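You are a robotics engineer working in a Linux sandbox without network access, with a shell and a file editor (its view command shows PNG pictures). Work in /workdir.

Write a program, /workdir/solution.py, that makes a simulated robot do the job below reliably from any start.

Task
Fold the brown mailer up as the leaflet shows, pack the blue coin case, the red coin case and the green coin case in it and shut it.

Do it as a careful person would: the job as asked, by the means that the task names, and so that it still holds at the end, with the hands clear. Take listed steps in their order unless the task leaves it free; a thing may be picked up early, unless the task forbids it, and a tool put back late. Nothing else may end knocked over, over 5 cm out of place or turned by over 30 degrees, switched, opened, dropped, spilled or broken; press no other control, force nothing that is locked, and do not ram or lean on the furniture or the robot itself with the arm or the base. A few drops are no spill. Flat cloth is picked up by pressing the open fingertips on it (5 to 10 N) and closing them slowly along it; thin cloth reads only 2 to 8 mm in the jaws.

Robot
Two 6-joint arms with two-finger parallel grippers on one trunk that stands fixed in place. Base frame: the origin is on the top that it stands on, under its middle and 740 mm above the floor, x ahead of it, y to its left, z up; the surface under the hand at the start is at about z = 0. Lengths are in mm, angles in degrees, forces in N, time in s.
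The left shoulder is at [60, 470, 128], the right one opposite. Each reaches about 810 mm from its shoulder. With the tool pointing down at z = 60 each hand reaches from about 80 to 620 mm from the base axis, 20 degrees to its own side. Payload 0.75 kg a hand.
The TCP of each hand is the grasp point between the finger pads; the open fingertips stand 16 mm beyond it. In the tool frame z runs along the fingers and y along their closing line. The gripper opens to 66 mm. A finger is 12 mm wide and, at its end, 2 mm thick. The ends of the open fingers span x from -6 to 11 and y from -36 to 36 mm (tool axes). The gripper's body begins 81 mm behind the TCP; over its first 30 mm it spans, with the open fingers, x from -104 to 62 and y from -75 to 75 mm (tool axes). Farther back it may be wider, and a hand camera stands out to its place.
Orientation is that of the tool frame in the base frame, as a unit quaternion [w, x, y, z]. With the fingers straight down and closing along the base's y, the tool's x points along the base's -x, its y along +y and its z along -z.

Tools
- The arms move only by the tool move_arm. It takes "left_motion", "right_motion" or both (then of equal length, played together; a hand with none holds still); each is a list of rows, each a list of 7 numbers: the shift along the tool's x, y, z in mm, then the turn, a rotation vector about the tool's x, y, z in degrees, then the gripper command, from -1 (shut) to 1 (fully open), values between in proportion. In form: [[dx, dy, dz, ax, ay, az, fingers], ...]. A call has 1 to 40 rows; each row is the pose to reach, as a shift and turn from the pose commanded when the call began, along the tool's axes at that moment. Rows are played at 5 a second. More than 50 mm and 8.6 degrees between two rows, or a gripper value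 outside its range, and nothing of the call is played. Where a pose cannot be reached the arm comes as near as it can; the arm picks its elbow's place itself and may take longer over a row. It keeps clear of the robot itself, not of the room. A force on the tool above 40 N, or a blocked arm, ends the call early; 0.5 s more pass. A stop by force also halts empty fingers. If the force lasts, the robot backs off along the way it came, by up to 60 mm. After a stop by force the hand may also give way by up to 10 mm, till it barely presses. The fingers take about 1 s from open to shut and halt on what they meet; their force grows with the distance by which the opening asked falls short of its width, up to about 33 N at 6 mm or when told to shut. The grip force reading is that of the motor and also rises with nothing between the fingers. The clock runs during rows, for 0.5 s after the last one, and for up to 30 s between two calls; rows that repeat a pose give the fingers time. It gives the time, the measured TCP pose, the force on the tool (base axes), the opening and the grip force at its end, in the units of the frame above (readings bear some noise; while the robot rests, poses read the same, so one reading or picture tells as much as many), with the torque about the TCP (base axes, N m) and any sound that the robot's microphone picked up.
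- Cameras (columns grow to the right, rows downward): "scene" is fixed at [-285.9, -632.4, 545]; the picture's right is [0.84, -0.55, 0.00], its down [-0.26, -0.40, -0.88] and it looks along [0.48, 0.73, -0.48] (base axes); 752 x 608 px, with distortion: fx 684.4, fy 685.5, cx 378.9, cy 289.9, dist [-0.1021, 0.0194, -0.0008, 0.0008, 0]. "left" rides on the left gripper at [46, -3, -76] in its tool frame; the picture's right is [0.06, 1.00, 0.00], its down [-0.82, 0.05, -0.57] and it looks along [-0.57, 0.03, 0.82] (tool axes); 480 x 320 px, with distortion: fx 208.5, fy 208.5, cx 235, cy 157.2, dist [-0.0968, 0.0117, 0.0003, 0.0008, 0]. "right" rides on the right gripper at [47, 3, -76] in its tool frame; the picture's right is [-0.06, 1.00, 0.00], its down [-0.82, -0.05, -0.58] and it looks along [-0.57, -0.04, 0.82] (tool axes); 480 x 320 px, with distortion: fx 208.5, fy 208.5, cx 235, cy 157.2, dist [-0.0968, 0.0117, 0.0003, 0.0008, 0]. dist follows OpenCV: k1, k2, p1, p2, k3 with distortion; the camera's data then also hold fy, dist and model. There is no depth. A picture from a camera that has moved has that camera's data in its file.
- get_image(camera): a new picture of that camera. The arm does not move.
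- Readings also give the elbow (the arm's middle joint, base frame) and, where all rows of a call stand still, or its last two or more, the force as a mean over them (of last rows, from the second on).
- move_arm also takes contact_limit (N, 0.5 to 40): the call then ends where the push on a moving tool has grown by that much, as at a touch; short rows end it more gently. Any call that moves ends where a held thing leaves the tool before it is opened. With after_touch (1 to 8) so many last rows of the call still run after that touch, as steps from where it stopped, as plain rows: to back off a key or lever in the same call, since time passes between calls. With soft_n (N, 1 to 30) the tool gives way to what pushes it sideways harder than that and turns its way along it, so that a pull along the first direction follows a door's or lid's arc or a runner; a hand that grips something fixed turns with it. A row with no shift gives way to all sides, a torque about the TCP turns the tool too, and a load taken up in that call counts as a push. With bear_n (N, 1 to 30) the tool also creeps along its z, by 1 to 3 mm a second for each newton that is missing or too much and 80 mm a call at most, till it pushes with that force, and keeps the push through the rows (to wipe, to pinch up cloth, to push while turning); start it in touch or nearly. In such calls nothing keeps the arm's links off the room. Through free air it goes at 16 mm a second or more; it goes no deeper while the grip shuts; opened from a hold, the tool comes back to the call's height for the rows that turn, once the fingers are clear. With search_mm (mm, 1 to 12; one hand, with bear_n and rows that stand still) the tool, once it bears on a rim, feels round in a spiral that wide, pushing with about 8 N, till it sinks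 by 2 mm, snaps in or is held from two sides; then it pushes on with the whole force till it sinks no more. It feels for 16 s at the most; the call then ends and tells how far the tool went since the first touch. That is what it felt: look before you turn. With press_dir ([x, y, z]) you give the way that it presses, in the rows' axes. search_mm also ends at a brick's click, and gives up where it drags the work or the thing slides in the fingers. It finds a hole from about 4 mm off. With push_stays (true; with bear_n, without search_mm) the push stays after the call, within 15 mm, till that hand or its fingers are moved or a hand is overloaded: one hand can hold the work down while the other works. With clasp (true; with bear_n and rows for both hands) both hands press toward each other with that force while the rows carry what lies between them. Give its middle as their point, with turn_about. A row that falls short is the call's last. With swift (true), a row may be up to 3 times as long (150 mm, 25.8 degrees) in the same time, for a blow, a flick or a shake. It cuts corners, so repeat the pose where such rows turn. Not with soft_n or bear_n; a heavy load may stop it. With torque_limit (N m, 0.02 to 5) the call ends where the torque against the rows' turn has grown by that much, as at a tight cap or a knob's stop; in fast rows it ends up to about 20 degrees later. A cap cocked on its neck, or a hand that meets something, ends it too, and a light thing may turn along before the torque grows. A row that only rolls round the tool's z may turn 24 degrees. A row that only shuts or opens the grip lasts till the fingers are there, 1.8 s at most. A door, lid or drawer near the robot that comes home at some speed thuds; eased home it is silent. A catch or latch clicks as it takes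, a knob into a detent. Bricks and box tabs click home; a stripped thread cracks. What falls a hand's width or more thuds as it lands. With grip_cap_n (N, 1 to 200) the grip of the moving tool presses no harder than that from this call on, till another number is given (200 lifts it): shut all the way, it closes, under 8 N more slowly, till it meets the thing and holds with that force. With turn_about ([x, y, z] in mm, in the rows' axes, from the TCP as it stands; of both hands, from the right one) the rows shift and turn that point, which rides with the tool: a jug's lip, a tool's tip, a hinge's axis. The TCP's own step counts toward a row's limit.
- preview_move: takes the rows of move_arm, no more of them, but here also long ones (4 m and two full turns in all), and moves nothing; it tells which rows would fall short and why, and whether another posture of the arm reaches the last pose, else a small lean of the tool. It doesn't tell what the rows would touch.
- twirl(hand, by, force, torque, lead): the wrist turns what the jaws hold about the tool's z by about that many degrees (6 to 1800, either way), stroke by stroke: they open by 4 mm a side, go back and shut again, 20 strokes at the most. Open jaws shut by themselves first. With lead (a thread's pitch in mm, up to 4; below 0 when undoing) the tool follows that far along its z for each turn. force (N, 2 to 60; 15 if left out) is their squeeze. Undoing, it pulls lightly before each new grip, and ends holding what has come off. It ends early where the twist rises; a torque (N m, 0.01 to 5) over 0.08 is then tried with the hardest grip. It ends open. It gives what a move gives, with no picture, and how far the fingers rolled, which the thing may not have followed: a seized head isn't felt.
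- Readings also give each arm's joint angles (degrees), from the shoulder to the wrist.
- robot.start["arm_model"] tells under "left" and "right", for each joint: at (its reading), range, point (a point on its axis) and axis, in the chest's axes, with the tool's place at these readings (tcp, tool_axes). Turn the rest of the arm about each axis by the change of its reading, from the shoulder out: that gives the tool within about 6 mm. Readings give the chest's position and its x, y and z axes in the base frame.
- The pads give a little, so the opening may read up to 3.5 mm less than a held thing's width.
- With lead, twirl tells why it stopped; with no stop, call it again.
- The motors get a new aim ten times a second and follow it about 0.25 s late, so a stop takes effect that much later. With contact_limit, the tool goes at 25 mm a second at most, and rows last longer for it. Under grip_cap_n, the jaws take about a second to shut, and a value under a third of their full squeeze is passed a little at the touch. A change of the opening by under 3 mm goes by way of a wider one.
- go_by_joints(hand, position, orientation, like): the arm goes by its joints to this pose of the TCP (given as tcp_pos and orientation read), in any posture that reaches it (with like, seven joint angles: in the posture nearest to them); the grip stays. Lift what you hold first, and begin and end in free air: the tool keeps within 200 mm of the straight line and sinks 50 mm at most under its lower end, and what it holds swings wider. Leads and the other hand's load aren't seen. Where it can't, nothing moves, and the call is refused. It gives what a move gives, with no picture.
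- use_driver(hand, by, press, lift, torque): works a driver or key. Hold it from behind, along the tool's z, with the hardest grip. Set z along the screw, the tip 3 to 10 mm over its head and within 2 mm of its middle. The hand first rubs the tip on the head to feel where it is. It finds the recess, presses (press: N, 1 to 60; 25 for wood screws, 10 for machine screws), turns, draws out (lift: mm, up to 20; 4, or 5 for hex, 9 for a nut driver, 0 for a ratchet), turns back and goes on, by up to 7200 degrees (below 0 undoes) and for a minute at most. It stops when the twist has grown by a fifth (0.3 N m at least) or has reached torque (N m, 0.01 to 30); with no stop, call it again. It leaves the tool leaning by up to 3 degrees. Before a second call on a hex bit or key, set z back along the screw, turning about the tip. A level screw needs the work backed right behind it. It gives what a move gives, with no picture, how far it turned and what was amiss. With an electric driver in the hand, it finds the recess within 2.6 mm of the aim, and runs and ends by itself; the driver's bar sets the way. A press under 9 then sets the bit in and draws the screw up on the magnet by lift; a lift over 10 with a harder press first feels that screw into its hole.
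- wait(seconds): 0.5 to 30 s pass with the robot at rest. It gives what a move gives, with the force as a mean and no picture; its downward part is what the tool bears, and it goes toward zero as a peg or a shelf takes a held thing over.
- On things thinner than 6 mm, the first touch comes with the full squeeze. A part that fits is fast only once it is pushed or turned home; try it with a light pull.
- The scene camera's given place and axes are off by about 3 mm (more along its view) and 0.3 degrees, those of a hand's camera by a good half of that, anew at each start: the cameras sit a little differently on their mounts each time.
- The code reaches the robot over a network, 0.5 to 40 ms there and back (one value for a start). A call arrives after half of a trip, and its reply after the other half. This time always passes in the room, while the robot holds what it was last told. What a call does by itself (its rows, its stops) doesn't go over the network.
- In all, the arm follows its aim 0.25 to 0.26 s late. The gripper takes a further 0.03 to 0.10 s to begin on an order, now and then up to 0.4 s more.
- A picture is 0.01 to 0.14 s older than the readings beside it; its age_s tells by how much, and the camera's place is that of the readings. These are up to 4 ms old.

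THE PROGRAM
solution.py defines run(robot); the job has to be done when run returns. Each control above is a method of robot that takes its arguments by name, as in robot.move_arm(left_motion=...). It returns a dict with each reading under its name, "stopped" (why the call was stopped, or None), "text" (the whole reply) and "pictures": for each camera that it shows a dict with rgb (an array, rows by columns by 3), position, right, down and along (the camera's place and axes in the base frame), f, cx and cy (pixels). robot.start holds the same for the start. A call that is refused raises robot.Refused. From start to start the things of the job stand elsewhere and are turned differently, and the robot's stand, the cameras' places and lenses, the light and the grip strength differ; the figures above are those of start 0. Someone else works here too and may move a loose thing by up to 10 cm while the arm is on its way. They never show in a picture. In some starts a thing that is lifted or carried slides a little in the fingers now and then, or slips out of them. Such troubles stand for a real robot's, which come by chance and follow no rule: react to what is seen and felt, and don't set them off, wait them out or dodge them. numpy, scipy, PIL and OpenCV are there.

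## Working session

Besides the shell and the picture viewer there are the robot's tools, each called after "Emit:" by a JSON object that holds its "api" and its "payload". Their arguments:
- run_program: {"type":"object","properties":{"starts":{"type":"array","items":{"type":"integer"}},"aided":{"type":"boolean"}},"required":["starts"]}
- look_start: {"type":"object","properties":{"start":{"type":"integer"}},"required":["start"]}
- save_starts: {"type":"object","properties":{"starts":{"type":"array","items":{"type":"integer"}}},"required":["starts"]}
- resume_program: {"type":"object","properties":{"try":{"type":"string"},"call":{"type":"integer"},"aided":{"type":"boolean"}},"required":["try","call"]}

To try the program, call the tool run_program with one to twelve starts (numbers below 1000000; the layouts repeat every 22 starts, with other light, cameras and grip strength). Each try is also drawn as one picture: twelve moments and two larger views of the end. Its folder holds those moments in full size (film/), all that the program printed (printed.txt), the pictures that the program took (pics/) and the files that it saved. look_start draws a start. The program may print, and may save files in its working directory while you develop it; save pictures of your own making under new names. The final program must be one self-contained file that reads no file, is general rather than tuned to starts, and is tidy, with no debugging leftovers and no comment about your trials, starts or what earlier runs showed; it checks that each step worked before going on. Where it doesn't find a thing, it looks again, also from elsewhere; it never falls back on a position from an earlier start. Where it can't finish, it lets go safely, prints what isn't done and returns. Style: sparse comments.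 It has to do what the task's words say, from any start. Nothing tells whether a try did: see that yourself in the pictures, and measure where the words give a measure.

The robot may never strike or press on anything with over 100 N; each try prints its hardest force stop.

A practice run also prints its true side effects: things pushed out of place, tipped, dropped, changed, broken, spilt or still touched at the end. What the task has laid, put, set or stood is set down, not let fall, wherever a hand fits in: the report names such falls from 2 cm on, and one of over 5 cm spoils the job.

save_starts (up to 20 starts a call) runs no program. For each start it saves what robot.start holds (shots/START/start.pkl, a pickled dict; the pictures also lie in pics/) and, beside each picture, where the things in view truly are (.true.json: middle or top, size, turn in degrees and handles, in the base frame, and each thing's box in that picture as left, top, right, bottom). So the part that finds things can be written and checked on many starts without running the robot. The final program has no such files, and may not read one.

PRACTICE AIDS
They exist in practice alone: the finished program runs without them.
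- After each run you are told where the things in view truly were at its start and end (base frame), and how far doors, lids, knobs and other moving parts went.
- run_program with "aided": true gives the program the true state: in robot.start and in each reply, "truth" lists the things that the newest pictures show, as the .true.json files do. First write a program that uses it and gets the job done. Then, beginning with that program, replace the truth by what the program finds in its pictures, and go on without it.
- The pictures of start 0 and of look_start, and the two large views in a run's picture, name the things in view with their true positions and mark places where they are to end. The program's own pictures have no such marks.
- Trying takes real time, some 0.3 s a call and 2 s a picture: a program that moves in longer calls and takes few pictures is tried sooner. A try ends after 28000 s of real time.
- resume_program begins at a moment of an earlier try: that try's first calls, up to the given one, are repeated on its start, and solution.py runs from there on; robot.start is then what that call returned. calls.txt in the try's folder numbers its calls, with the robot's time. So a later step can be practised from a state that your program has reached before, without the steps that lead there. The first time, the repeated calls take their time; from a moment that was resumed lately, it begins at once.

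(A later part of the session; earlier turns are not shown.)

```bash
cd /workdir && sed -n 1,330p src/job.py
```

```text
def knots(x, table):
    table = np.array(table, float)
    return [np.interp(x, table[:, 0], column) for column in table[:, 1:].T]

def span(a, b, step): return np.linspace(a, b, int(np.ceil(abs(b - a) / step)) + 1)

def cs(deg): return np.array([np.cos(np.radians(deg)), np.sin(np.radians(deg))])

def raised(x, by): return np.r_[x[:2], x[2] + by, x[3:]]

def backed(x, by): return np.r_[x[:3] - held(*x[3:6])[:, 2] * by, x[3:]]

def reaching(arm, x, slack=22):
    """Leans a pose toward the arm's shoulder as far as its reach requires."""
    x, home = x.copy(), SHOULDER[arm.hand]
    way = (home - x[:3])[:2] / np.linalg.norm((home - x[:3])[:2])
    while np.linalg.norm(backed(x, HAND + 16)[:3] - home) > UPPER + FORE - slack and np.hypot(*x[4:6]) < 50:
        x[4:6] += way
    return x

def loaded(x, force): return np.r_[x[:7], force]

def by_finger(x, way):
    """Moves a pose so that the inner edge of the finger that lies toward this way comes to its point."""
    y = held(*x[3:6])[:, 1]
    return np.r_[x[:3] - y * np.sign(y @ way) * x[6] / 2, x[3:]]

def squared(x, way):
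    """Rolls a pose until its closing line lies square to this way."""
    R = held(*x[3:6])
    return x + np.eye(len(x))[3] * np.degrees(np.arctan(-(R[:, 1] @ way) / (R[:, 0] @ way)))

class Job:
    def __init__(self, robot):
        self.robot, self.rig = robot, Rig(robot)
        self.left, self.right = self.rig.left, self.rig.right
        self.place = np.zeros(3)
        self.angles = {}
        self.table_edge = -66.

    def at(self, u, v, z, cam, lu=0, lv=0, gap=0, side=1, place=None):
        """A pose given in the box's frame; on side -1 it is mirrored to the box's right."""
        x, y, yaw = self.place if place is None else place
        B = rz(yaw)
        return np.r_[B @ [u, side * v, z] + [x, y, 0], side * cam + yaw, B[:2, :2] @ [lu, side * lv], gap, 0, 0, 0]

    def way(self, u, v, z=0): return rz(self.place[2]) @ [u, v, z]

    def on(self, name, point, angles):
        """Where a point of a panel, given on the flat blank, is at these angles."""
        R, t = fold({**self.angles, **angles})[name]
        return R @ point + t

    def hold(self, arm, pose, *via, force=20.):
        arm.travel(*via, raised(pose, 4))
        arm.press(pose[2], force)

    def push_down(self, arm, pose, *via, force=20.):
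        """Holds a panel that springs up from the table."""
        arm.travel(*via, raised(pose, 22))
        arm.follow([pose], step=6)
        arm.bear(pose[2], force)

    def let_go(self, arm):
        arm.follow([arm.unload()], step=6)

    def drag(self, arm, local, goal):
        start = self.place.copy()
        arm.follow([loaded(self.at(*local, place=start + (goal - start) * t), arm.aim[7:])
                    for t in np.linspace(0, 1, 9)[1:]], step=10, turn=4)
        self.place = np.array(goal, float)

    def edge_poses(self, pose):
        """pose makes a hand's pose from the way out of a crease, the height, the outward lean and the opening.
        Gives the way out, and the pose that puts the outer finger's tip at a distance and angle from the crease."""
        out = pose(201, 0, 0, 0)[:3] - pose(200, 0, 0, 0)[:3]
        def arc(r, angle, lean, gap, back=0):
            c, s = cs(angle)
            return by_finger(pose(back + r * c + 1.2 * s, 1.5 + r * s - 1.2 * c, lean, gap), out)
        return out, arc

    def get_under(self, arm, pose, reach):
        _, arc = self.edge_poses(pose)
        arm.follow([arc(reach + 6, 8, 36, 50), arc(reach + 4, 3, 36, 50), arc(reach - 9, 4, 36, 50), arc(reach - 13, 10, 36, 50)], step=7)

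    def turn_up(self, arm, pose, reach, end, seconds):
        _, arc = self.edge_poses(pose)
        def behind(angle): return arc(reach - 13, angle, *knots(angle, [(16, 42, 50), (30, 36, 50), (70, 30, 34), (90, 30, 26)]))
        arm.follow([behind(a) for a in span(16, end, 6)], step=7)
        self.rest(seconds)
        self.look('held', arm)
        arm.follow([behind(a) for a in span(end, .55 * end, 8)], step=10)

    def rest(self, seconds): self.rig.last = self.robot.wait(seconds=seconds)

    def free_of_cloth(self):
        L, R = self.left, self.right
        self.look('start')
        edge = np.array([self.at(u, v, 0, 0)[:2] for u, v in [(255, -76), (266, -71), *[(271, v) for v in range(-60, 61, 10)], (266, 71), (255, 76)]])
        under = edge[edge[:, 0] > 368]
        if not len(under):
            L.swing(self.at(0, 0, 130, 0, -12, 0, 66))
            R.swing(np.array([260, -60, 170, -170, 10, -25, 66]))
            return
        v = np.clip((under.mean(0) - self.place[:2]) @ self.way(0, 1)[:2], -45, 45)
        spot = self.at(271 + 15, v, 2, 180, -3, 3, 66)
        L.swing(raised(spot, 110))
        grip = reaching(R, np.array([self.place[0] + 85, min(self.place[1] - 15, 210), CARD, -95, 0, -15, 0, 0, 0, 0]))
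        R.swing(backed(grip, 110) - [0, 20, 0, 0, 0, 0, 0, 0, 0, 0])
        self.hold(L, spot, raised(spot, 35), force=8)
        self.hold(R, grip, force=26)
        self.look('cloth held', L, keep=True)
        for _ in range(4):
            if self.place[0] < self.table_edge + 95: break
            R.follow([R.moved(dx=self.table_edge + 75 - self.place[0])], step=19)
            self.look('drawn out', R, scene=True)
        L.follow([L.moved(dx=45)], step=12)
        self.let_go(L)
        self.let_go(R)
        R.travel(backed(R.aim, 50), np.array([240, -110, 150, -150, 5, -25, 66, 0, 0, 0]))
        L.travel(L.moved(dz=90), self.at(130, 0, 130, 90, -15, 0, 66), self.at(20, 10, 100, 0, -8, 8, 66))
        self.look('drawn out', L, scene=True)

    def lay_out(self):
        L = self.left
        def off():
            self.hook = 27 * np.sign(self.place[2] - 8)
            return np.array([self.table_edge - 26 - self.at(-112, self.hook, 0, 0)[0], 205 + max(self.place[2], 0) - self.place[1]])
        if (np.abs(off()) < [6, 10]).all(): return
        self.hold(L, self.at(20, 10, CARD, 0, -8, 8, 0), force=24)
        for _ in range(5):
            move = off()
            if (np.abs(move) < [5, 10]).all(): break
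            L.follow([L.moved(*(move * 1.1 + 3 * move / np.linalg.norm(move)))], step=16)
            self.look('dragged by %s' % move, L)
        self.let_go(L)

    def front_wall(self):
        L, R = self.left, self.right
        hold = (-170 - self.place[2], *(rz(-self.place[2])[:2, :2] @ [25, -33]))
        def pose(a, z, lean, gap): return self.at(-55.5 - a, self.hook, z, 90, -lean, 0, gap)
        out, arc = self.edge_poses(pose)
        def below(inward): return by_finger(pose(56.5 - inward, -13, 50, 50), out)
        L.travel(self.at(-40, -10, 60, 45, -20, 0, 50), raised(below(-12), 45))
        spot = self.at(22, -32, CARD, *hold)
        self.hold(R, spot, backed(spot, 150), backed(spot, 45))
        self.look('holding', R, L)
        L.follow([below(-12), below(12), arc(43.5, 0, 50, 50), arc(43.5, 16, 42, 50)], step=9)
        self.look('begun', L)
        self.turn_up(L, pose, 56.5, 148, 6)
        L.travel(self.at(-70, -10, 85, 90, -15, 0, 34))
        self.angles['front'] = 90
        self.look('front free', L)
        self.need('front wall', 60)

    def to_station(self):
        L, R = self.left, self.right
        self.let_go(R)
        R.travel(backed(R.aim, 50), np.array([215, 20, 90, -150, 10, -32, 0, 0, 0, 0]))
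        self.pinch_front(L, 45)
        self.carry(L, np.array([55, 194, 21.]))

    def pinch_front(self, arm, v):
        self.grip = (-55.5, v, 30, 90, 0, 0, 0)
        grip = lambda z, gap: self.at(-55.5, v, z, 90, 0, 0, gap)
        arm.travel(grip(72, 34))
        arm.follow([grip(30, 34)], step=14)
        arm.follow([grip(30, 0)] * 2)
        self.look('pinched', arm, keep=True)

    def carry(self, arm, goal):
        self.drag(arm, self.grip, goal)
        self.look('shifted to %s' % goal, arm, keep=True)

    def release_front(self, arm):
        arm.follow([self.at(*self.grip[:6], 25)])
        arm.travel(raised(self.at(*self.grip[:6], 25), 55))

    def crease_back(self):
        L, R = self.left, self.right
        hold = (-160, 8, -41)
        self.hold(R, self.at(84, -58, CARD, *hold), self.at(90, -95, 45, *hold))
        def tilted(a):
            c, s = cs(a)
            return self.at(55.5 - 111 * c + 30 * s, self.grip[1], 111 * s + 30 * c, 90, .6 * a, 0, 0)
        L.follow([tilted(a) for a in span(0, 15, 4)], step=12)
        self.look('half', L, keep=True)
        L.follow([tilted(a) for a in span(15, 30, 4)], step=12)
        self.look('top', L, R, keep=True)
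        L.follow([tilted(a) for a in span(30, 8, 4)], step=14)
        self.let_go(R)
        R.travel(self.at(40, -165, 60, *hold))
        L.follow([tilted(a) for a in span(8, 0, 4)], step=14)
        self.look('creased', L, R, keep=True)
        self.release_front(L)
        self.look('released', L, R)
        self.need('back wall', 3)

    def back_wall(self):
        L, R = self.left, self.right
        hold = (-180, 8, -36)
        def pose(a, z, lean, gap): return self.at(55.5 + a, np.interp(a, [-150, 100], [0, -35]), z, 90, lean, np.interp(a, [-100, 200], [18, -6]), gap)
        _, arc = self.edge_poses(pose)
        L.travel(self.at(110, 20, 135, 90, 0, 0, 30), arc(230, 20, 25, 50))
        self.push_down(R, self.at(-5, -150, CARD, *hold), self.at(10, -160, 55, *hold))
        self.look('side held', L, R)
        def behind(a, r=None):
            reach, lean, gap = knots(a, [(30, 200, 38, 50), (70, 200, 30, 34), (90, 200, 25, 26), (150, 203, -10, 26)])
            return arc(r or reach, a, lean, gap)
        L.follow([behind(12, 230), behind(4, 228), behind(4, 203), behind(12)], step=9)
        self.look('under', L)
        L.follow([behind(a) for a in span(12, 45, 5)], step=14)
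        self.look('lid 45', L, R)
        L.follow([behind(a) for a in span(45, 100, 5)], step=18)
        self.look('lid 100', L, R)
        L.follow([behind(a) for a in span(100, 153, 5)], step=18)
        self.rest(6)
        self.look('lid held', L, R)
        L.follow([behind(a) for a in span(153, 82, 5)], step=25)
        L.travel(L.moved(dz=40))
        self.angles.update(back=80, lid=8)
        self.look('lid free', L, R)
        self.let_go(R)
        R.travel(self.at(10, -190, 60, *hold))

    def press_back(self):
        L, R = self.left, self.right
        hold = (-180, 8, -36)
        self.push_down(R, self.at(-5, -150, CARD, *hold), self.at(10, -160, 55, *hold))
        def behind(angle, off=1, force=0.):
            c, s = cs(angle)
            x = self.at(*self.on('lid', [145, -15, -off], {'back': angle}), 90, max(136 - angle, -8), 0, 0)
            return loaded(x, force * self.way(-s, 0, c))
        now = self.angles['back']
        L.travel(self.at(130, -15, 235, 90, 25, 0, 0), behind(now, 45))
        self.look('behind', L)
        L.follow([behind(now)] + [behind(a, force=2.5) for a in span(now + 10, 153, 6)], step=12)
        self.rest(6)
        self.look('back held', L, R, keep=True)
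        L.follow([behind(a) for a in span(153, 80, 6)], step=14)
        L.travel(behind(80, 45), self.at(130, -15, 235, 90, 25, 0, 0))
        self.look('back free', L, R)
        self.let_go(R)
        R.travel(self.at(10, -190, 60, *hold))

    def take_front(self, arm, side, v, lean, goal):
        """Pinches the front wall away from the side that is to be folded, brings the box to its goal and holds it down."""
        self.grip = (-56.5, -side * v, 30, side * 90, -1.5, -side * lean, 0)
        pose = self.at(self.grip[0] - 6, *self.grip[1:6], 50)
        arm.travel(raised(pose, 50))
        arm.follow([pose], step=14)
        arm.follow([self.at(*self.grip)] * 2)
        self.angles['front'] = 88
        self.look('pinched', arm, keep=True)
        self.carry(arm, np.array(goal, float))
        arm.follow([loaded(arm.aim, [0, 0, -10])])

    def shift_box(self, arm, goal):
        """Carries the box that this hand holds by the front wall to another place."""
        start, goal, hand = self.place.copy(), np.array(goal, float), arm.aim.copy()
        def carried(t):
            place = start + (goal - start) * t
            B = rz(place[2] - start[2])[:2, :2]
            return np.r_[place[:2] + B @ (hand[:2] - start[:2]), hand[2] + 2, hand[3] + place[2] - start[2], B @ hand[4:6], 0, 0, 0, 0]
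        arm.follow([carried(t) for t in np.linspace(0, 1, 9)], step=10, turn=4)
        arm.follow([loaded(raised(arm.aim, -2), [0, 0, -10])])
        self.place = goal
        self.look('shifted', arm)

    def ear(self, arm, name, side, cams):
        back = name == 'back ear'
        leans = np.c_[(0, 90, 162), cams, [(-8, 53), (-25, 35), (-36, 9)] if back else [(-9, 38), (-16, 37), (6, 31)]]
        def pose(angle, r=38, off=5):
            tip = self.on((name, 1), [78 if back else -84, 89.8 + r, -off], {(name, 1): angle})
            return self.at(*tip, *knots(angle, leans), 0, side)
        arm.travel(*[] if back else [self.at(-20, 165, 85, .7 * cams[0], -15, 30, 0, side)], pose(-8, 85, 13))
        self.look('before ' + name, arm)
        arm.follow([pose(-8, 38, 13)] + [pose(a) for a in span(0, 90, 10)], step=12)
        self.look(name + ' 90', arm, keep=True)
        arm.follow([pose(a) for a in span(90, 162, 10)], step=10)
        self.rest(3)
        self.look(name + ' held', arm, keep=True)
        arm.follow([pose(a) for a in span(162, 75, 10)], step=12)
        arm.travel(pose(60, 85))
        self.look(name + ' free', arm)

    def right_back(self, arm, side):
        """Folding an ear leans the back wall out; this stands it up again by that ear."""
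        def pose(angle, gap):
            return self.at(*self.on(('back ear', 1), [55.5 + 26, 89.8 + 33, 1.5], {'back': angle, ('back ear', 1): 88}), 0, 17 - .55 * angle, 3, gap, side)
        now = self.angles['back']
        arm.travel(reaching(arm, backed(pose(now, 36), 45)))
        arm.follow([pose(now, 36), pose(now, 0), pose(now, 0)], step=12)
        self.look('ear pinched', arm, keep=True)
        arm.follow([loaded(pose(a, 0), [0, 0, -4]) for a in span(now, 91, 4)], step=5, turn=4)
        self.look('ear down', arm, keep=True)
        arm.follow([pose(89, 30), pose(89, 30)])
        arm.travel(backed(arm.aim, 55))
        self.look('back righted', arm, scene=True)

    def side_wall(self, arm, holder, side, u, lean, skew):
        def pose(turn, lv, gap, finger=1, r=38, force=0.):
            angles = dict(zip([('outer', 1), ('top', 1), ('inner', 1)],
                              knots(turn, [(0, 0, 0, 0), (90, 90, 0, 0), (160, 90, 55, 15), (200, 90, 80, 30), (270, 90, 90, 90)])))
            cam, lu = knots(turn, [(0, skew, -4), (90, .4 * skew, lean), (168, .4 * skew, lean - 8), (200, 0, lean - 8), (260, 0, lean)])
            cam *= lv > 0
            x = by_finger(self.at(*self.on(('inner', 1), [u, 158.2 + r, 0], angles), cam, lu, lv, gap, side), finger * self.way(0, side))
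            c, s = cs(turn)
            return loaded(x, force * self.way(0, -side * s * (finger > 0), c))
        def behind(turn):
            lv, gap, force = knots(turn, [(4, 45, 60, 0), (45, 36, 50, 1), (90, 30, 30, 1.5), (110, 30, 30, 2.5), (168, 32, 28, 3)])
            return pose(turn, lv, gap, force=force)
        def astride(turn):
            inner = (pose(turn, 0, 0)[:3] - self.at(0, 0, 0, 0)[:3]) @ self.way(0, side)
            return pose(turn, 0, np.interp(turn, [185, 215, 245], [110, 102, 97]) - inner, -1, force=3)
        arm.travel(raised(pose(0, 45, 60, r=70), 45))
        self.look('before flap', arm)
        down = holder.aim.copy()
        pivot, roll = self.at(0, -93, 0, 0, side=side)[:3], 5.5 * side
        holder.follow([np.r_[pivot + rot(self.way(1, 0), roll) @ (down[:3] - pivot) + [0, 0, 3], down[3], down[4:6] + self.way(0, -roll)[:2], 0, 0, 0, 0]], step=10, turn=2)
        arm.follow([raised(pose(0, 45, 60, r=70), 8)], step=12)
        self.look('lifted', arm, keep=True)
        arm.follow([raised(pose(0, 45, 60), 8)], step=10)
        holder.follow([down], step=10, turn=2)
        self.look('hooked', arm)
        arm.follow([behind(t) for t in span(6, 90, 6)], step=12)
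        self.look('flap up', arm, holder)
        arm.follow([behind(t) for t in span(90, 168, 10)], step=8)
        self.look('rolled', arm, keep=True)
```

```bash
cd /workdir && sed -n 330,570p src/job.py; cat src/dev.py
```

```text
        self.look('rolled', arm, keep=True)
        arm.follow([pose(168, 28, 0, force=3), pose(168, 0, 0, force=3), astride(170), astride(170)], step=8)
        self.look('astride', arm, keep=True)
        arm.follow([astride(t) for t in span(170, 225, 8)], step=7)
        self.look('half down', arm, keep=True)

    def click_home(self, arm, side, u, lean):
        """Squeezes the double wall and rocks the hand, which lifts the tabs over the floor and sinks them in their slots."""
        def pose(v, z, lv, gap, down=0):
            return loaded(by_finger(self.at(u, v, z, 0, lean, lv, gap, side), self.way(0, -side)), [0, 0, -down])
        def shut(lv, down):
            x = pose(84.9, 24, lv, 10 + .6 * max(-lv, 0), down)
            return np.r_[x[:6], 0, x[7:]]
        arm.follow([pose(66, 28, -6, 38), pose(75, 24.5, -9, 29), pose(84.9, 24, -9, 15.5, 3)], step=5)
        heard = arm.follow([shut(-9, 6)] * 3)
        self.look('squeezed', arm, keep=True)
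        for _ in range(3):
            heard += arm.follow([shut(3, 4)], turn=3)
            self.look('rocked out', arm, keep=True)
            heard += arm.follow([shut(-12, 8)], turn=3)
            self.look('rocked in', arm, keep=True)
            if heard.count('click') > 1: break
        else:
            raise Stuck('the tabs did not click in')
        arm.follow([np.r_[arm.aim[:6], 24, arm.aim[7:]]] * 2)
        arm.follow([self.at(u, 89.9, 26, 0, lean, 0, 34, side)])
        arm.travel(self.at(u - 12, 89.9, 80, 0, lean, 0, 34, side))
        self.look('side free', arm)

    def take_side(self, arm, side, u=-13, lean=-21, z=28):
        """Pinches a finished side wall and holds the box down by it."""
        pose = self.at(u, 89.9, z, 0, lean, 0, 36, side)
        arm.travel(backed(pose, 52))
        arm.follow([pose], step=14)
        arm.follow([self.at(u, 89.9, z, 0, lean, 0, 0, side)] * 2)
        arm.follow([loaded(np.r_[arm.aim[:2], arm.pose[2], arm.aim[3:]], [0, 0, -10])])
        self.look('side pinched', arm)

    def let_wall_go(self, arm):
        arm.follow([np.r_[arm.aim[:7], 0, 0, 0], np.r_[arm.aim[:6], 34, 0, 0, 0]])
        arm.travel(backed(arm.aim, 55))

    def right_hold(self):
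        L, R = self.left, self.right
        self.look('begin', R, scene=True)
        R.travel(raised(R.aim, 40), np.array([280, -20, 110, -150, 10, -32, 0, 0, 0, 0]))
        R.swing(self.at(60, 230, 110, 60, -5, 48, 0, -1, place=(152, 193, 39)))
        L.travel(self.at(100, 30, 250, 90, 10, 0, 34), self.at(-10, 50, 250, 90, 0, 0, 34), self.at(-70, 60, 170, 90, -10, 10, 34))
        L.swing(self.at(-62, 60, 130, -90, -6, 25, 34))
        self.take_front(L, -1, 54, 29, (152, 193, 39))

    def right_ears(self):
        L, R = self.left, self.right
        self.ear(R, 'back ear', -1, (60, 28, 2))
        R.travel(self.at(0, 175, 80, 40, -15, 35, 30, -1))
        self.shift_box(L, (146, 171, 49))
        self.look('lean', R)
        self.right_back(R, -1)
        self.ear(R, 'front ear', -1, (55, 65, 75))

    def right_wall(self):
        self.side_wall(self.right, self.left, -1, -10, -12, 44)

    def right_click(self):
        self.click_home(self.right, -1, -10, -12)

    def left_hold(self):
        L, R = self.left, self.right
        self.angles.update({('outer', -1): 90, ('top', -1): 80, ('inner', -1): 100, ('back ear', -1): 90, ('front ear', -1): 90})
        self.let_wall_go(L)
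        L.travel(self.at(-40, 130, 110, -45, -15, 30, 34), self.at(-10, 190, 100, 0, -10, 35, 0))
        self.take_side(R, -1)
        self.shift_box(R, (110, 152, 64))

    def left_ears(self):
        self.left.travel(self.at(40, 205, 80, 4, -8, 48, 0))
        self.ear(self.left, 'back ear', 1, (4, 4, 5))
        self.ear(self.left, 'front ear', 1, (5, 0, -5))

    def left_wall(self):
        self.side_wall(self.left, self.right, 1, -12, -10, 0)
        self.click_home(self.left, 1, -12, -10)
        self.angles.update({('outer', 1): 90, ('top', 1): 80, ('inner', 1): 100, ('back ear', 1): 90, ('front ear', 1): 90})

    def to_packing(self):
        L, R = self.left, self.right
        L.travel(self.at(-10, 130, 130, 0, -8, 0, 34), np.array([40, 265, 250, 60, -5, -5, 34, 0, 0, 0]))
        self.shift_box(R, (146, 128, 61))
        self.let_wall_go(R)
        R.travel(np.array([235, -40, 110, 20, -14, -5, 66, 0, 0, 0]))

    def case_grip(self, colour):
        x, y, z, yaw = self.cases[colour]
        home = SHOULDER['right'][:2]
        azimuth = np.degrees(np.arctan2(y - home[1], x - home[0]))
        def room(pose):
            body = np.array([[a, b, c] for a, c in ((62, -90), (-110, -108), (-110, -160), (0, -96)) for b in np.linspace(-62, 62, 5)])
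            at = (body @ held(*pose[3:6]).T + pose[:3])[:, :2]
            return min(np.hypot(*at.T).min() - 23, np.hypot(*(at - home).T).min() - 125, 45)
        options = []
        for turn in range(0, 360, 90 if colour == 'green' else 180):
            along = (yaw + turn - azimuth) % 360 - 360
            cam = azimuth + np.clip(along, -349, -11)
            pose = np.array([x, y, z - 5, cam, *(-15 * cs(cam)), 66, 0, 0, 0])
            options.append((room(pose) - abs(cam - 60) / 30 - abs(cam - azimuth - along), pose))
        return max(options, key=lambda o: o[0])[1]

    def pack(self, colour, v, floor):
        R = self.right
        clear = lambda cam, z, gap: np.array([225, -110, z, cam, *(-15 * cs(cam)), gap, 0, 0, 0])
        grip = self.case_grip(colour)
        R.travel(*[clear(cam, 100, 66) for cam in span(30, grip[3], 45)], raised(grip, 70))
        self.look('over ' + colour, R)
        grip = self.case_grip(colour)
        R.follow([raised(grip, 25), grip], step=14)
        self.look('at ' + colour, R)
        R.follow([np.r_[grip[:6], 0, 0, 0, 0]] * 2)
        self.look('holding ' + colour, R)
        spot = self.at(2, v, floor + 3, 0, -15, 0, 0)
        turns = [clear(cam, 40, 0) for cam in span(grip[3], 35, 25)]
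        R.follow([R.moved(dz=33)] + turns + [self.at(-35, -150, 45, -15, -15, 4, 0), self.at(-20, -130, 76, -10, -15, 3, 0), self.at(0, v, 76, 0, -15, 0, 0)], step=25, turn=8)
        self.look('over box', R)
        R.follow([raised(spot, 5)], step=14)
        R.follow([spot], step=3)
        self.look('down', R)
        R.follow([R.moved(gap=54)] * 2)
        self.look('let go', R)
        R.travel(raised(R.aim, 78 - floor), self.at(-15, -110, 100, -12, -15, 0, 66))
        self.look('packed', R)

    def pack_blue(self): self.pack('blue', 27, CARD)
    def pack_red(self): self.pack('red', -27, CARD)
    def pack_green(self): self.pack('green', 0, CARD + 16)

    def to_lid(self):
        R = self.right
        self.take_side(R, -1)
        self.shift_box(R, (226, 150, 3))

    def wing(self, arm, side):
        def pose(angle, r=40, off=None):
            lid, away, gap, lu, lv = knots(angle, [(0, 3, 5, 0, 15, 58), (45, 11, 4, 30, 8, 62), (90, 5, 1, 60, 0, 65), (125, 0, 0, 42, 0, 66), (160, 0, 0, 16, 0, 67), (168, 0, 0, 10, 0, 67)])
            tip = self.on(('wing', 1), [113.4 + 54, 82 + r, -(off or away)], {('wing', 1): angle, 'lid': self.angles['lid'] + lid})
            return by_finger(self.at(*tip, 90, lu, lv, gap, side), self.way(-1, 0))
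        arm.travel(pose(0, 85, 16))
        self.look('before wing', arm)
        arm.follow([pose(0, 40, 16)] + [pose(a) for a in span(0, 45, 10)], step=10)
        self.look('wing 45', arm, keep=True)
        arm.follow([pose(a) for a in span(45, 90, 10)], step=10)
        self.look('wing 90', arm, keep=True)
        arm.follow([pose(a) for a in span(90, 168, 10)], step=8)
        self.rest(4)
        self.look('wing held', arm, keep=True)
        arm.follow([pose(a) for a in span(168, 130, 5)], step=4)
        self.look('wing 130', arm, keep=True)
        arm.follow([pose(a) for a in span(130, 105, 5)], step=4)
        self.look('wing 105', arm, keep=True)
        arm.follow([backed(arm.aim, 16)], step=4)
        self.look('wing off', arm, keep=True)
        arm.travel(backed(arm.aim, 60))
        self.look('wing free', arm)

    def left_wing(self):
        self.left.travel(self.at(-20, 140, 240, 75, 10, 5, 0), self.at(70, 175, 190, 90, 15, 40, 0))
        self.wing(self.left, 1)
        self.angles['wing', 1] = 92

    def right_wing(self):
        L, R = self.left, self.right
        L.travel(self.at(-10, 160, 150, 60, 0, 25, 36), self.at(-45, 110, 100, 10, -25, 0, 36))
        self.take_side(L, 1, -8, -36, 37)
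        self.let_wall_go(R)
        R.travel(self.at(-20, 170, 120, 45, -5, 30, 0, -1), self.at(50, 190, 130, 90, 12, 48, 0, -1))
        self.wing(R, -1)
        self.angles['wing', -1] = 92

    def to_closing(self):
        L, R = self.left, self.right
        R.travel(self.at(70, 200, 130, 130, 25, 40, 50, -1))
        self.shift_box(L, (202, 127, -20))
        R.travel(self.at(130, -110, 90, -180, 45, -20, 50))
        stop = self.at(*self.on('back', [55.5 + 36, -14, -2], {}), -186, 47, -14, 50)
        stop = squared(stop, self.way(1, 0))
        stop[:3] += self.way(9, 0)
        R.follow([stop + np.r_[self.way(25, 0, 8), np.zeros(7)], stop], step=12)
        self.look('backstop', R)
        self.let_wall_go(L)

    def tuck(self):
        L = self.left
        def pose(angle, gap, r=20):
            lid = np.interp(angle, [50, 100], [self.angles['lid'], 3])
            tip = self.on('tuck', [221.1 + r, 0, 1.5], {'tuck': angle, 'lid': lid})
            return self.at(*tip, 90, 90 - self.angles['back'] - lid - angle, 4, gap)
        L.travel(self.at(-70, 110, 170, 30, -25, 0, 40), self.at(-30, 40, 260, 90, -10, 4, 40), pose(0, 40, 75))
        self.look('over tuck', L)
        L.follow([pose(0, 40), pose(0, 0), pose(0, 0)], step=12)
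        self.look('tuck pinched', L, keep=True)
        L.follow([pose(a, 0) for a in span(0, 50, 10)], turn=6)
        self.look('tuck 50', L, keep=True)
        L.follow([pose(a, 0) for a in span(50, 100, 10)], turn=6)
        self.rest(2)
        self.look('tuck held', L, keep=True)
        L.follow([pose(a, 0) for a in span(100, 60, 10)], turn=6)
        L.follow([pose(60, 40), pose(60, 40), pose(60, 40, 80)], step=14)
        self.look('tuck free', L)
        self.angles['tuck'] = 55

    def close(self):
        L = self.left
        def pose(k, off=1, gap=50):
            tuck, lid, lean = knots(k, [(0, 55, self.angles['lid'], 25), (1, 90, 25, 10), (2, 102, 50, -12), (3, 104, 70, -30), (4, 95, 82, -33)])
            tip = self.on('tuck', [221.1 + 26, 0, -off], {'tuck': tuck, 'lid': lid})
            return by_finger(self.at(*tip, 90, lean, 4, gap), self.way(-1, 0))
        L.travel(self.at(-30, 0, 250, 90, -10, 4, 50), pose(0, 25))
        self.look('over lid', L)
        for k in range(4):
            L.follow([pose(k + t) for t in np.linspace(0, 1, 6)], step=7, turn=4)
            self.look('closing %d' % (k + 1), L, keep=True, scene=True)

    def press_lid(self):
        L, R = self.left, self.right
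        def pose(total, lean, gap, force=0.):
            tip = self.on('lid', [113.4 + 67, 0, 0], {'lid': total - self.angles['back']})
            return loaded(by_finger(self.at(*tip, 90, lean, 4, gap), self.way(1, 0)), [0, 0, -force])
        L.follow([pose(166, -20, 52, 1)], step=4, turn=3)
        self.look('rolled', L, keep=True, scene=True)
        L.follow([pose(169, -16, 66, 2), pose(180, -12, 66, 6)], step=4, turn=3)
        self.look('pressed', L, keep=True, scene=True)
        self.rest(6)
        L.follow([raised(L.unload(), 10)], step=4)
        self.look('eased', L, keep=True, scene=True)
        L.travel(raised(L.aim, 70))
        R.travel(backed(R.aim, 50))
        self.rest(10)
        self.look('done', L, R, scene=True)

    STEPS = ('free_of_cloth', 'lay_out', 'front_wall', 'to_station', 'crease_back', 'back_wall', 'press_back', 'right_hold', 'right_ears', 'right_wall', 'right_click', 'left_hold', 'left_ears', 'left_wall',
             'to_packing', 'pack_blue', 'pack_red', 'pack_green', 'to_lid', 'left_wing', 'right_wing', 'to_closing', 'tuck', 'close', 'press_lid')

import pickle, base64, traceback
np.set_printoptions(precision=1, suppress=True, linewidth=200)
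def nm(k): return k.replace('right ', 'R').replace('left ', 'L').replace(' wall', '').replace('wall ', '').replace(' flap', '').replace('lid wing', 'wing')
class Spy:
    def __init__(self, robot):
        self._r = robot; self.start = robot.start; self.Refused = robot.Refused
        self.log = [('start', {}, robot.start)]; self.n = 0; self.t = robot.start.get('t')
        self.out = open('notes.txt', 'w'); self.marks = []
    def __getattr__(self, name):
        f = getattr(self._r, name)
        def g(**kw):
            r = f(**kw); self.n += 1; self.t = r.get('t') or self.t
            self.log.append((name, kw, r))
            for l in r['text'].split('\n'):
                if not l.startswith(('left_', 'right_', 't:', 'chest', 'taken')) and 'joints allow' not in l and l.strip() and not l.startswith('truth'): self.say('   #', self.n, l[:200])
            return r
        return g
    def say(self, *a):
        print(*a, file=self.out, flush=True)
    def save(self):
        pickle.dump(self.log, open('log.pkl', 'wb')); pickle.dump(self.marks, open('marks.pkl', 'wb'))
    def state(self, cams=('scene',), tag=''):
        seen = {}
        for c in cams:
            r = self.get_image(camera=c)
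            for t in r.get('truth') or []: seen[t['name'].replace('brown mailer ', '')] = t
        m = seen.get('brown mailer', {})
        self.say(f'[{self.n}] {tag} t={self.t}', m.get('centre'), m.get('yaw'), m.get('tilt'), ' '.join(f"{nm(k)}={t['now']}" for k, t in sorted(seen.items()) if 'now' in t and abs(t['now']) > .7))
        for k, t in seen.items():
            if 'cloth' in k and tag[:5] in ('start', 'drawn', 'lid f'): self.say('       cloth', t['centre'], [c[:2] for c in t.get('own_corners', [])], t.get('corners'))
        return seen
CASES = {'blue': (214, -195, 12, 118), 'red': (137, -232, 12, 110), 'green': (60, -268, 12, 121)}
def dev_look(self, tag, *arms, keep=False, scene=None):
    spy = self.robot
    if not hasattr(self, 'cases'): self.cases = dict(CASES)
    if type(spy._r).__name__ == 'Fake': return spy._r.look(self, tag)
    seen = spy.state([a.hand for a in arms] + ['scene'] * bool(scene or not arms), tag)
    spy.marks.append((spy.n, tag, self.place.copy(), dict(self.angles)))
    B = rz(self.place[2])
    for a in (self.left, self.right):
        if a.aim[2] < 170 or a in arms: spy.say('      ', a.hand[0], 'tip', B.T @ (a.pose[:3] - [*self.place[:2], 0]), 'miss', B.T @ a.miss, 'F', B.T @ a.force, 'gap', a.gap, 'shift', a.shift)
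    m = seen.get('brown mailer')
    if m and not keep:
        from_ = self.place.copy(); self.place = np.array([*m['centre'][:2], (m['yaw'] + 90 + 180) % 360 - 180], float)
        if np.abs(self.place - from_).max() < 1.1: self.place = from_
    if not keep or 'ear held' in tag or 'ear down' in tag:
        for k, n in (('back', 'back wall'), ('lid', 'lid')):
            if n in seen and 'back' in self.angles: self.angles[k] = seen[n]['now']
    self.seen = seen
    if not hasattr(self, 'cases'): self.cases = dict(CASES)
    for c in CASES:
        t = seen.get(c + ' coin case')
        if t and 'yaw' in t:
            self.cases[c] = (*t['centre'], t['yaw'])
            if c in tag or tag in ('over box', 'down', 'let go', 'packed') or 'closing' in tag: spy.say('      ', c, t['centre'], 'box', B.T @ (np.array(t['centre']) - [*self.place[:2], 0]), t['yaw'], t['tilt'], 'R', self.right.pose)
Job.look = dev_look
def dev_need(self, name, least):
    if hasattr(self, 'seen') and name in self.seen and self.seen[name]['now'] < least: raise Stuck(name + ' did not fold')
Job.need = dev_need
def snap(job):
    d = {k: v for k, v in job.__dict__.items() if k not in ('robot', 'rig', 'left', 'right')}
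    d['arms'] = {a.hand: {k: v for k, v in a.__dict__.items() if k != 'rig'} for a in (job.left, job.right)}
    d['last'] = {k: v for k, v in job.rig.last.items() if k != 'pictures'}
    return pickle.dumps(d)
def run(robot):
    spy = Spy(robot); job = Job(spy); steps = list(Job.STEPS)
    job.left.shift[:] = [0, 0, -2]; job.right.shift[:] = [2, 0, -4]
    job.left.resync(); job.right.resync()
    if SNAP:
        d = pickle.loads(base64.b64decode(SNAP[2])); spy.n = SNAP[1]; steps = steps[steps.index(SNAP[0]):]
        for h, a in d.pop('arms').items(): getattr(job, h).__dict__.update(a)
        job.rig.last = d.pop('last'); job.__dict__.update(d)
    try:
        for s in steps:
            open(f'snap_{s}.pkl', 'wb').write(pickle.dumps((s, spy.n, base64.b64encode(snap(job)).decode())))
            spy.say('==', s, spy.n, spy.t)
            if s == UNTIL: break
            getattr(job, s)()
        else: open('snap_end.pkl', 'wb').write(pickle.dumps(('end', spy.n, base64.b64encode(snap(job)).decode()))); spy.say('== end', spy.n, spy.t)
    except Exception:
        spy.say(traceback.format_exc()); print('ERROR')
        try: job.look('error', job.left, job.right)
        except Exception: pass
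    spy.save()
    return job
```

```bash
cd /workdir && cat mk.py last.sh all.sh data.py tv.py t3.py fake.py; ls runs | tail -70; df -h . | tail -1
```

```text
#!/usr/bin/env python3
"""mk.py [snap=RUN/STEP[:AS]] [until=STEP] [out=FILE]"""
import sys,pickle,py_compile,time
a=dict(x.split('=') for x in sys.argv[1:])
parts=a.get('parts','kin,cam,box,arm,job,dev').split(',')
src=''.join(open(f'/workdir/src/{p}.py').read() for p in parts)
S=None
if 'snap' in a:
    run,step=a['snap'].split('/'); step,_,name=step.partition(':')
    import glob; d=glob.glob(f'/workdir/runs/{run}*')[0]
    S=pickle.load(open(f'{d}/snap_{step}.pkl','rb')); S=(name or S[0],S[1],S[2]); print('resume',d.split('/')[-1],'call',S[1])
src+=f'\nSNAP = {S!r}\nUNTIL = {a.get("until")!r}\n'
out=a.get('out','/workdir/solution.py'); open(out,'w').write(src); py_compile.compile(out,doraise=True); print(time.strftime('%T'))
#!/bin/bash
cd /workdir; R=$(ls -dt runs/*/ | head -1); ln -sfn /workdir/$R last; date +%T; echo $R; cut -c1-260 last/notes.txt | tail -${1:-80}
#!/bin/bash
# all.sh N [pattern]: notes of the last N runs
cd /workdir; date +%T; for R in $(ls -d runs/*/ | sort | tail -$1); do echo "### $R"; grep -E "${2:-.}" $R/notes.txt | cut -c1-${3:-220}; done; ln -sfn /workdir/$R last
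"""Logged hand pictures with readings and truth."""
import pickle,glob,json,numpy as np
def name_of(k):
    k=k.replace('brown mailer ','')
    s=1 if k.startswith('left ') else -1 if k.startswith('right ') else 0
    n={'outer wall':'outer','inner wall':'inner','wall top':'top','lid wing':'wing','back wall':'back','front wall':'front','tuck flap':'tuck'}.get(k.split(' ',1)[1] if s else k,k.split(' ',1)[1] if s else k)
    return (n,s) if s else n
def load(run):
    d=glob.glob(f'/workdir/runs/{run}*')[0]; log=pickle.load(open(d+'/log.pkl','rb')); marks=pickle.load(open(d+'/marks.pkl','rb'))
    notes=open(d+'/notes.txt').read().split('\n'); n0=int([l for l in notes if l.startswith('==')][0].split()[2])
    tags={m[0]:m for m in marks}; out=[]; last=log[0][2]; ang={}; place=None
    for i,(name,kw,r) in enumerate(log):
        for t in r.get('truth') or []:
            if 'now' in t and t['name'].startswith('brown mailer'): ang[name_of(t['name'])]=t['now']
            if t['name']=='brown mailer': place=t
        if name!='get_image':
            last=r; continue
        m=next((tags[k] for k in range(n0+i,n0+i+3) if k in tags),None)
        out.append(dict(run=d.split('/')[-1],n=n0+i,tag=m and m[1],cam=kw['camera'],pic=r['pictures'][kw['camera']],read=last,truth=r.get('truth'),angles=dict(ang),box=place,mark=m))
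    return out
"""Offline helpers for the tracker."""
import time,sys,pickle
for f in 'kin cam box par eye'.split(): exec(open(f'/workdir/src/{f}.py').read())
from data import *
from sheet import sheet
np.set_printoptions(precision=1,suppress=True,linewidth=200)
def truth_state(d,T):
    b=d['box']; x=T.x
    x[:6]=[*b['centre'][:2],0,0,0,(b['yaw']+270)%360-180]
    for n,i in ANGLE.items(): x[i]=d['angles'].get(n,0)
    return x
def overlay(T,shot,x,share=None,col=(0,255,0),im=None,sc=1):
    im=cv2.resize(shot.cam.rgb,None,fx=sc,fy=sc,interpolation=cv2.INTER_CUBIC) if im is None else im
    panel,uv,along,line,width,J=T.edges(shot,x)
    if len(uv)<1: return im
    at,worth=shot.peaks(uv,along,line,width,6); ok=((np.abs(at)<np.hypot(1.2,.7*width)[:,None])*worth).max(1)>.3
    for p,a,o,l in zip(uv,along,ok,line):
        p=(p+.5)*sc-.5
        cv2.line(im,tuple(np.int32((p-a*1.5*sc)*16)),tuple(np.int32((p+a*1.5*sc)*16)),((0,255,255) if l else col) if o else (255,0,255),1,cv2.LINE_AA,4)
    return im
def masked(shot,sc=1):
    im=shot.cam.rgb.copy(); e=cv2.morphologyEx(shot.free.astype(np.uint8),cv2.MORPH_GRADIENT,np.ones((2,2)))>0; im[e]=(60,90,255)
    return cv2.resize(im,None,fx=sc,fy=sc,interpolation=cv2.INTER_CUBIC)
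"""Fits every logged hand picture with the true box state; stores camera poses."""
from tv import *
out=[]
chains=[['034_start5'],['034_start17'],['035_start6'],['036_start14'],['036_start7','042','047','048'],['034_start7','037'],['036_start7','043'],['036_start7','042','047','048','049']]
done=set()
for ch in chains:
    known={}
    for run in ch:
        D=load(run)
        if run=='049': known.update({('wing',-1):0,'tuck':1,'lid':6.5,'back':85})
        for d in D:
            now={name_of(t['name']):t['now'] for t in d['truth'] or [] if 'now' in t and t['name'].startswith('brown mailer')}
            known.update(now); d['angles']=dict(known); d['fresh']=set(now)
            if run in done or d['cam']=='scene' or not d['box']: continue
            fresh=any(t['name']=='brown mailer' for t in d['truth'] or [])
            T=Tracker(); truth_state(d,T); tilt=d['box']['tilt']; T.x[2]=max(d['box']['centre'][2]-2,0)
            if not fresh or tilt>2: continue
            T.doubt(BOX,[.3,.3,.3+tilt,.15+tilt,.15+tilt,.3])
            for n,i in ANGLE.items(): T.doubt([i],.3 if n in now else 3)
            s=Shot(d['cam'],d['pic'],d['read']); x,P,panel,share=T.fit([s])
            if len(share)<40: continue
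            out.append(dict(d,x=x,P=P,n_pts=len(share),share=share.mean(),score=T.score,truth=None))
        done.add(run)
pickle.dump(out,open('/tmp/fits.pkl','wb')); print(len(out))
"""Runs the job against a kinematic stand-in and reports the least clearances."""
import sys,pickle,subprocess,os
import des3, numpy as np
from des3 import clear
subprocess.run(['python3','/workdir/mk.py','out=/tmp/sol.py']+[a for a in sys.argv[1:] if a.startswith(('until','parts','snap'))],check=True,stdout=subprocess.DEVNULL)
opt=dict(a.split('=') for a in sys.argv[1:])
G={}; exec(open('/tmp/sol.py').read(),G)
class Fake:
    fake=1
    class Refused(Exception): pass
    def __init__(s,n):
        s.start=pickle.load(open(f'/workdir/shots/{n}/start.pkl','rb')); s.r=dict(s.start); s.t=0; s.job=None
        import json,glob
        for f in glob.glob(f'/workdir/shots/{n}/**/*.true.json',recursive=True):
            d=json.load(open(f)); d=d if isinstance(d,list) else d.get('things',d)
            for t in d:
                if t['name']=='brown mailer': s.place0=np.array([*t['centre'][:2],(t['yaw']+270)%360-180],float)
        s.frames=[]
    def look(s,job,tag):
        if tag=='start': job.place=s.place0.copy()
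        if tag.startswith('drawn'): job.place[0]=22
        if tag.startswith('dragged'): job.place[:2]+=[job.table_edge-26-job.at(-112,job.hook,0,0)[0],205+max(job.place[2],0)-job.place[1]]
        s.frames.append(des3.scene(job.angles,[des3.H(s.local(job,a.aim)) for a in (job.left,job.right)]))
    def local(s,job,x):
        B=G['rz'](job.place[2]); return [*(B.T@(x[:3]-[*job.place[:2],0])),x[3]-job.place[2],*(B[:2,:2].T@x[4:6]),x[6]]
    def wait(s,seconds): s.t+=seconds; return dict(s.r,t=s.t,text='',stopped=None)
    def go_by_joints(s,hand,**kw):
        s.t+=2; p,R=np.array(kw['position']),G['q2R'](kw['orientation']); s.r[hand+'_tcp_pos']=p.tolist(); s.r[hand+'_orientation']=kw['orientation']; s.r[hand+'_joint angles']=kw['like']
        return dict(s.r,t=s.t,text='',stopped=None)
    def move_arm(s,**kw):
        job=s.job
        if 'snap' in opt and not s.t: s.r=dict(job.rig.last)
        for a in (job.left,job.right):
            if a.hand+'_motion' not in kw: continue
            s.t+=(len(kw[a.hand+'_motion'])*.2+.5)/sum(k.endswith('motion') for k in kw)
            p,R=G['fk'](a.hand,a.q_aim); z=a.aim[2]
            s.r[a.hand+'_tcp_pos']=p.tolist(); s.r[a.hand+'_orientation']=G['R2q'](R); s.r[a.hand+'_joint angles']=np.insert(a.q_aim,2,0).tolist()
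            s.r[a.hand+'_ft_force']=[0,0,3-a.aim[9] if a.aim[9] else 3+(9 if any(f.function=='touch' and z<f.frame.f_locals['z'] for f in inspect.stack()) else 0)]; s.r[a.hand+'_finger_gap']=max(a.aim[6],getattr(s,'gap',0))
        return dict(s.r,t=s.t,text='heard: click'*any(f.function=='click_home' for f in inspect.stack()),stopped=None)
fk=Fake(int(opt.get('start',7))); lim=float(opt.get('lim',12))
init=G['Job'].__init__
def init2(self,robot): init(self,robot); fk.job=self
G['Job'].__init__=init2
play=G['Rig'].play
import inspect
def play2(self,rows,**kw):
    job=fk.job; n=max(map(len,rows.values())); worst={}; F=des3.fold(job.angles)
    for i in range(n if not any(f.function in ('drag','shift_box') for f in inspect.stack()) else 0):
        hands={a.hand:fk.local(job,(rows[a][min(i,len(rows[a])-1)] if a in rows else a.aim)) for a in (job.left,job.right)}
        for k,v in clear(job.angles,hands,job.place[:2],job.place[2],F=F).items():
            if k[0] in 'LR' and not any(a.hand[0].upper()==k[0] for a in rows): continue
            if '/' in k and k[0] in 'LR' and not kw.get('swift') and k.split('/')[1][0] in 'f': continue
            if v<worst.get(k,(lim,))[0]: worst[k]=(v,i)
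    if worst:
        fr=[f for f in inspect.stack()[1:] if 'self' in f.frame.f_locals and f.frame.f_locals['self'] is job]
        print(f'  t={fk.t:.0f}','<'.join(f.function for f in fr),'swift' if kw.get('swift') else '',f'n={n}',' '.join(f'{k}={v:.0f}@{i}' for k,(v,i) in sorted(worst.items(),key=lambda t:t[1])[:6]))
    return play(self,rows,**kw)
G['Rig'].play=play2
miss=G['Arm'].miss.fget
def miss2(self):
    f=inspect.stack()[1]
    return f.frame.f_locals['out']*9 if f.function=='pry' else miss(self)
G['Arm'].miss=property(miss2)
os.makedirs('/tmp/fk',exist_ok=True); os.chdir('/tmp/fk'); G['run'](fk); print(''.join(l for l in open('notes.txt') if 'click' not in l[-8:])[-1500:])
002_start1
003_start0
004_start7
005_start3
005_start7
006_start7
007_start7
008_start7
009_start7
010_start7
011_start7
012_start7
013_start7
014_start7
015_start7
016_start7
017_start7
018_start7
019_start7
020_start7
021_start7
022_start7
023_start7
024_start7
025_start7
026_start7
027_start7
028_start7
029_start7
030_start7
031_start7
032_start7
033_start7
034_start17
034_start5
034_start7
035_start17
035_start6
036_start14
036_start17
036_start7
037_start7
038_start7
039_start7
040_start7
041_start7
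042_start7
043_start7
044_start7
045_start7
046_start7
047_start7
048_start7
049_start7
/dev/vda        252G  2.6G   79G   4% /
```

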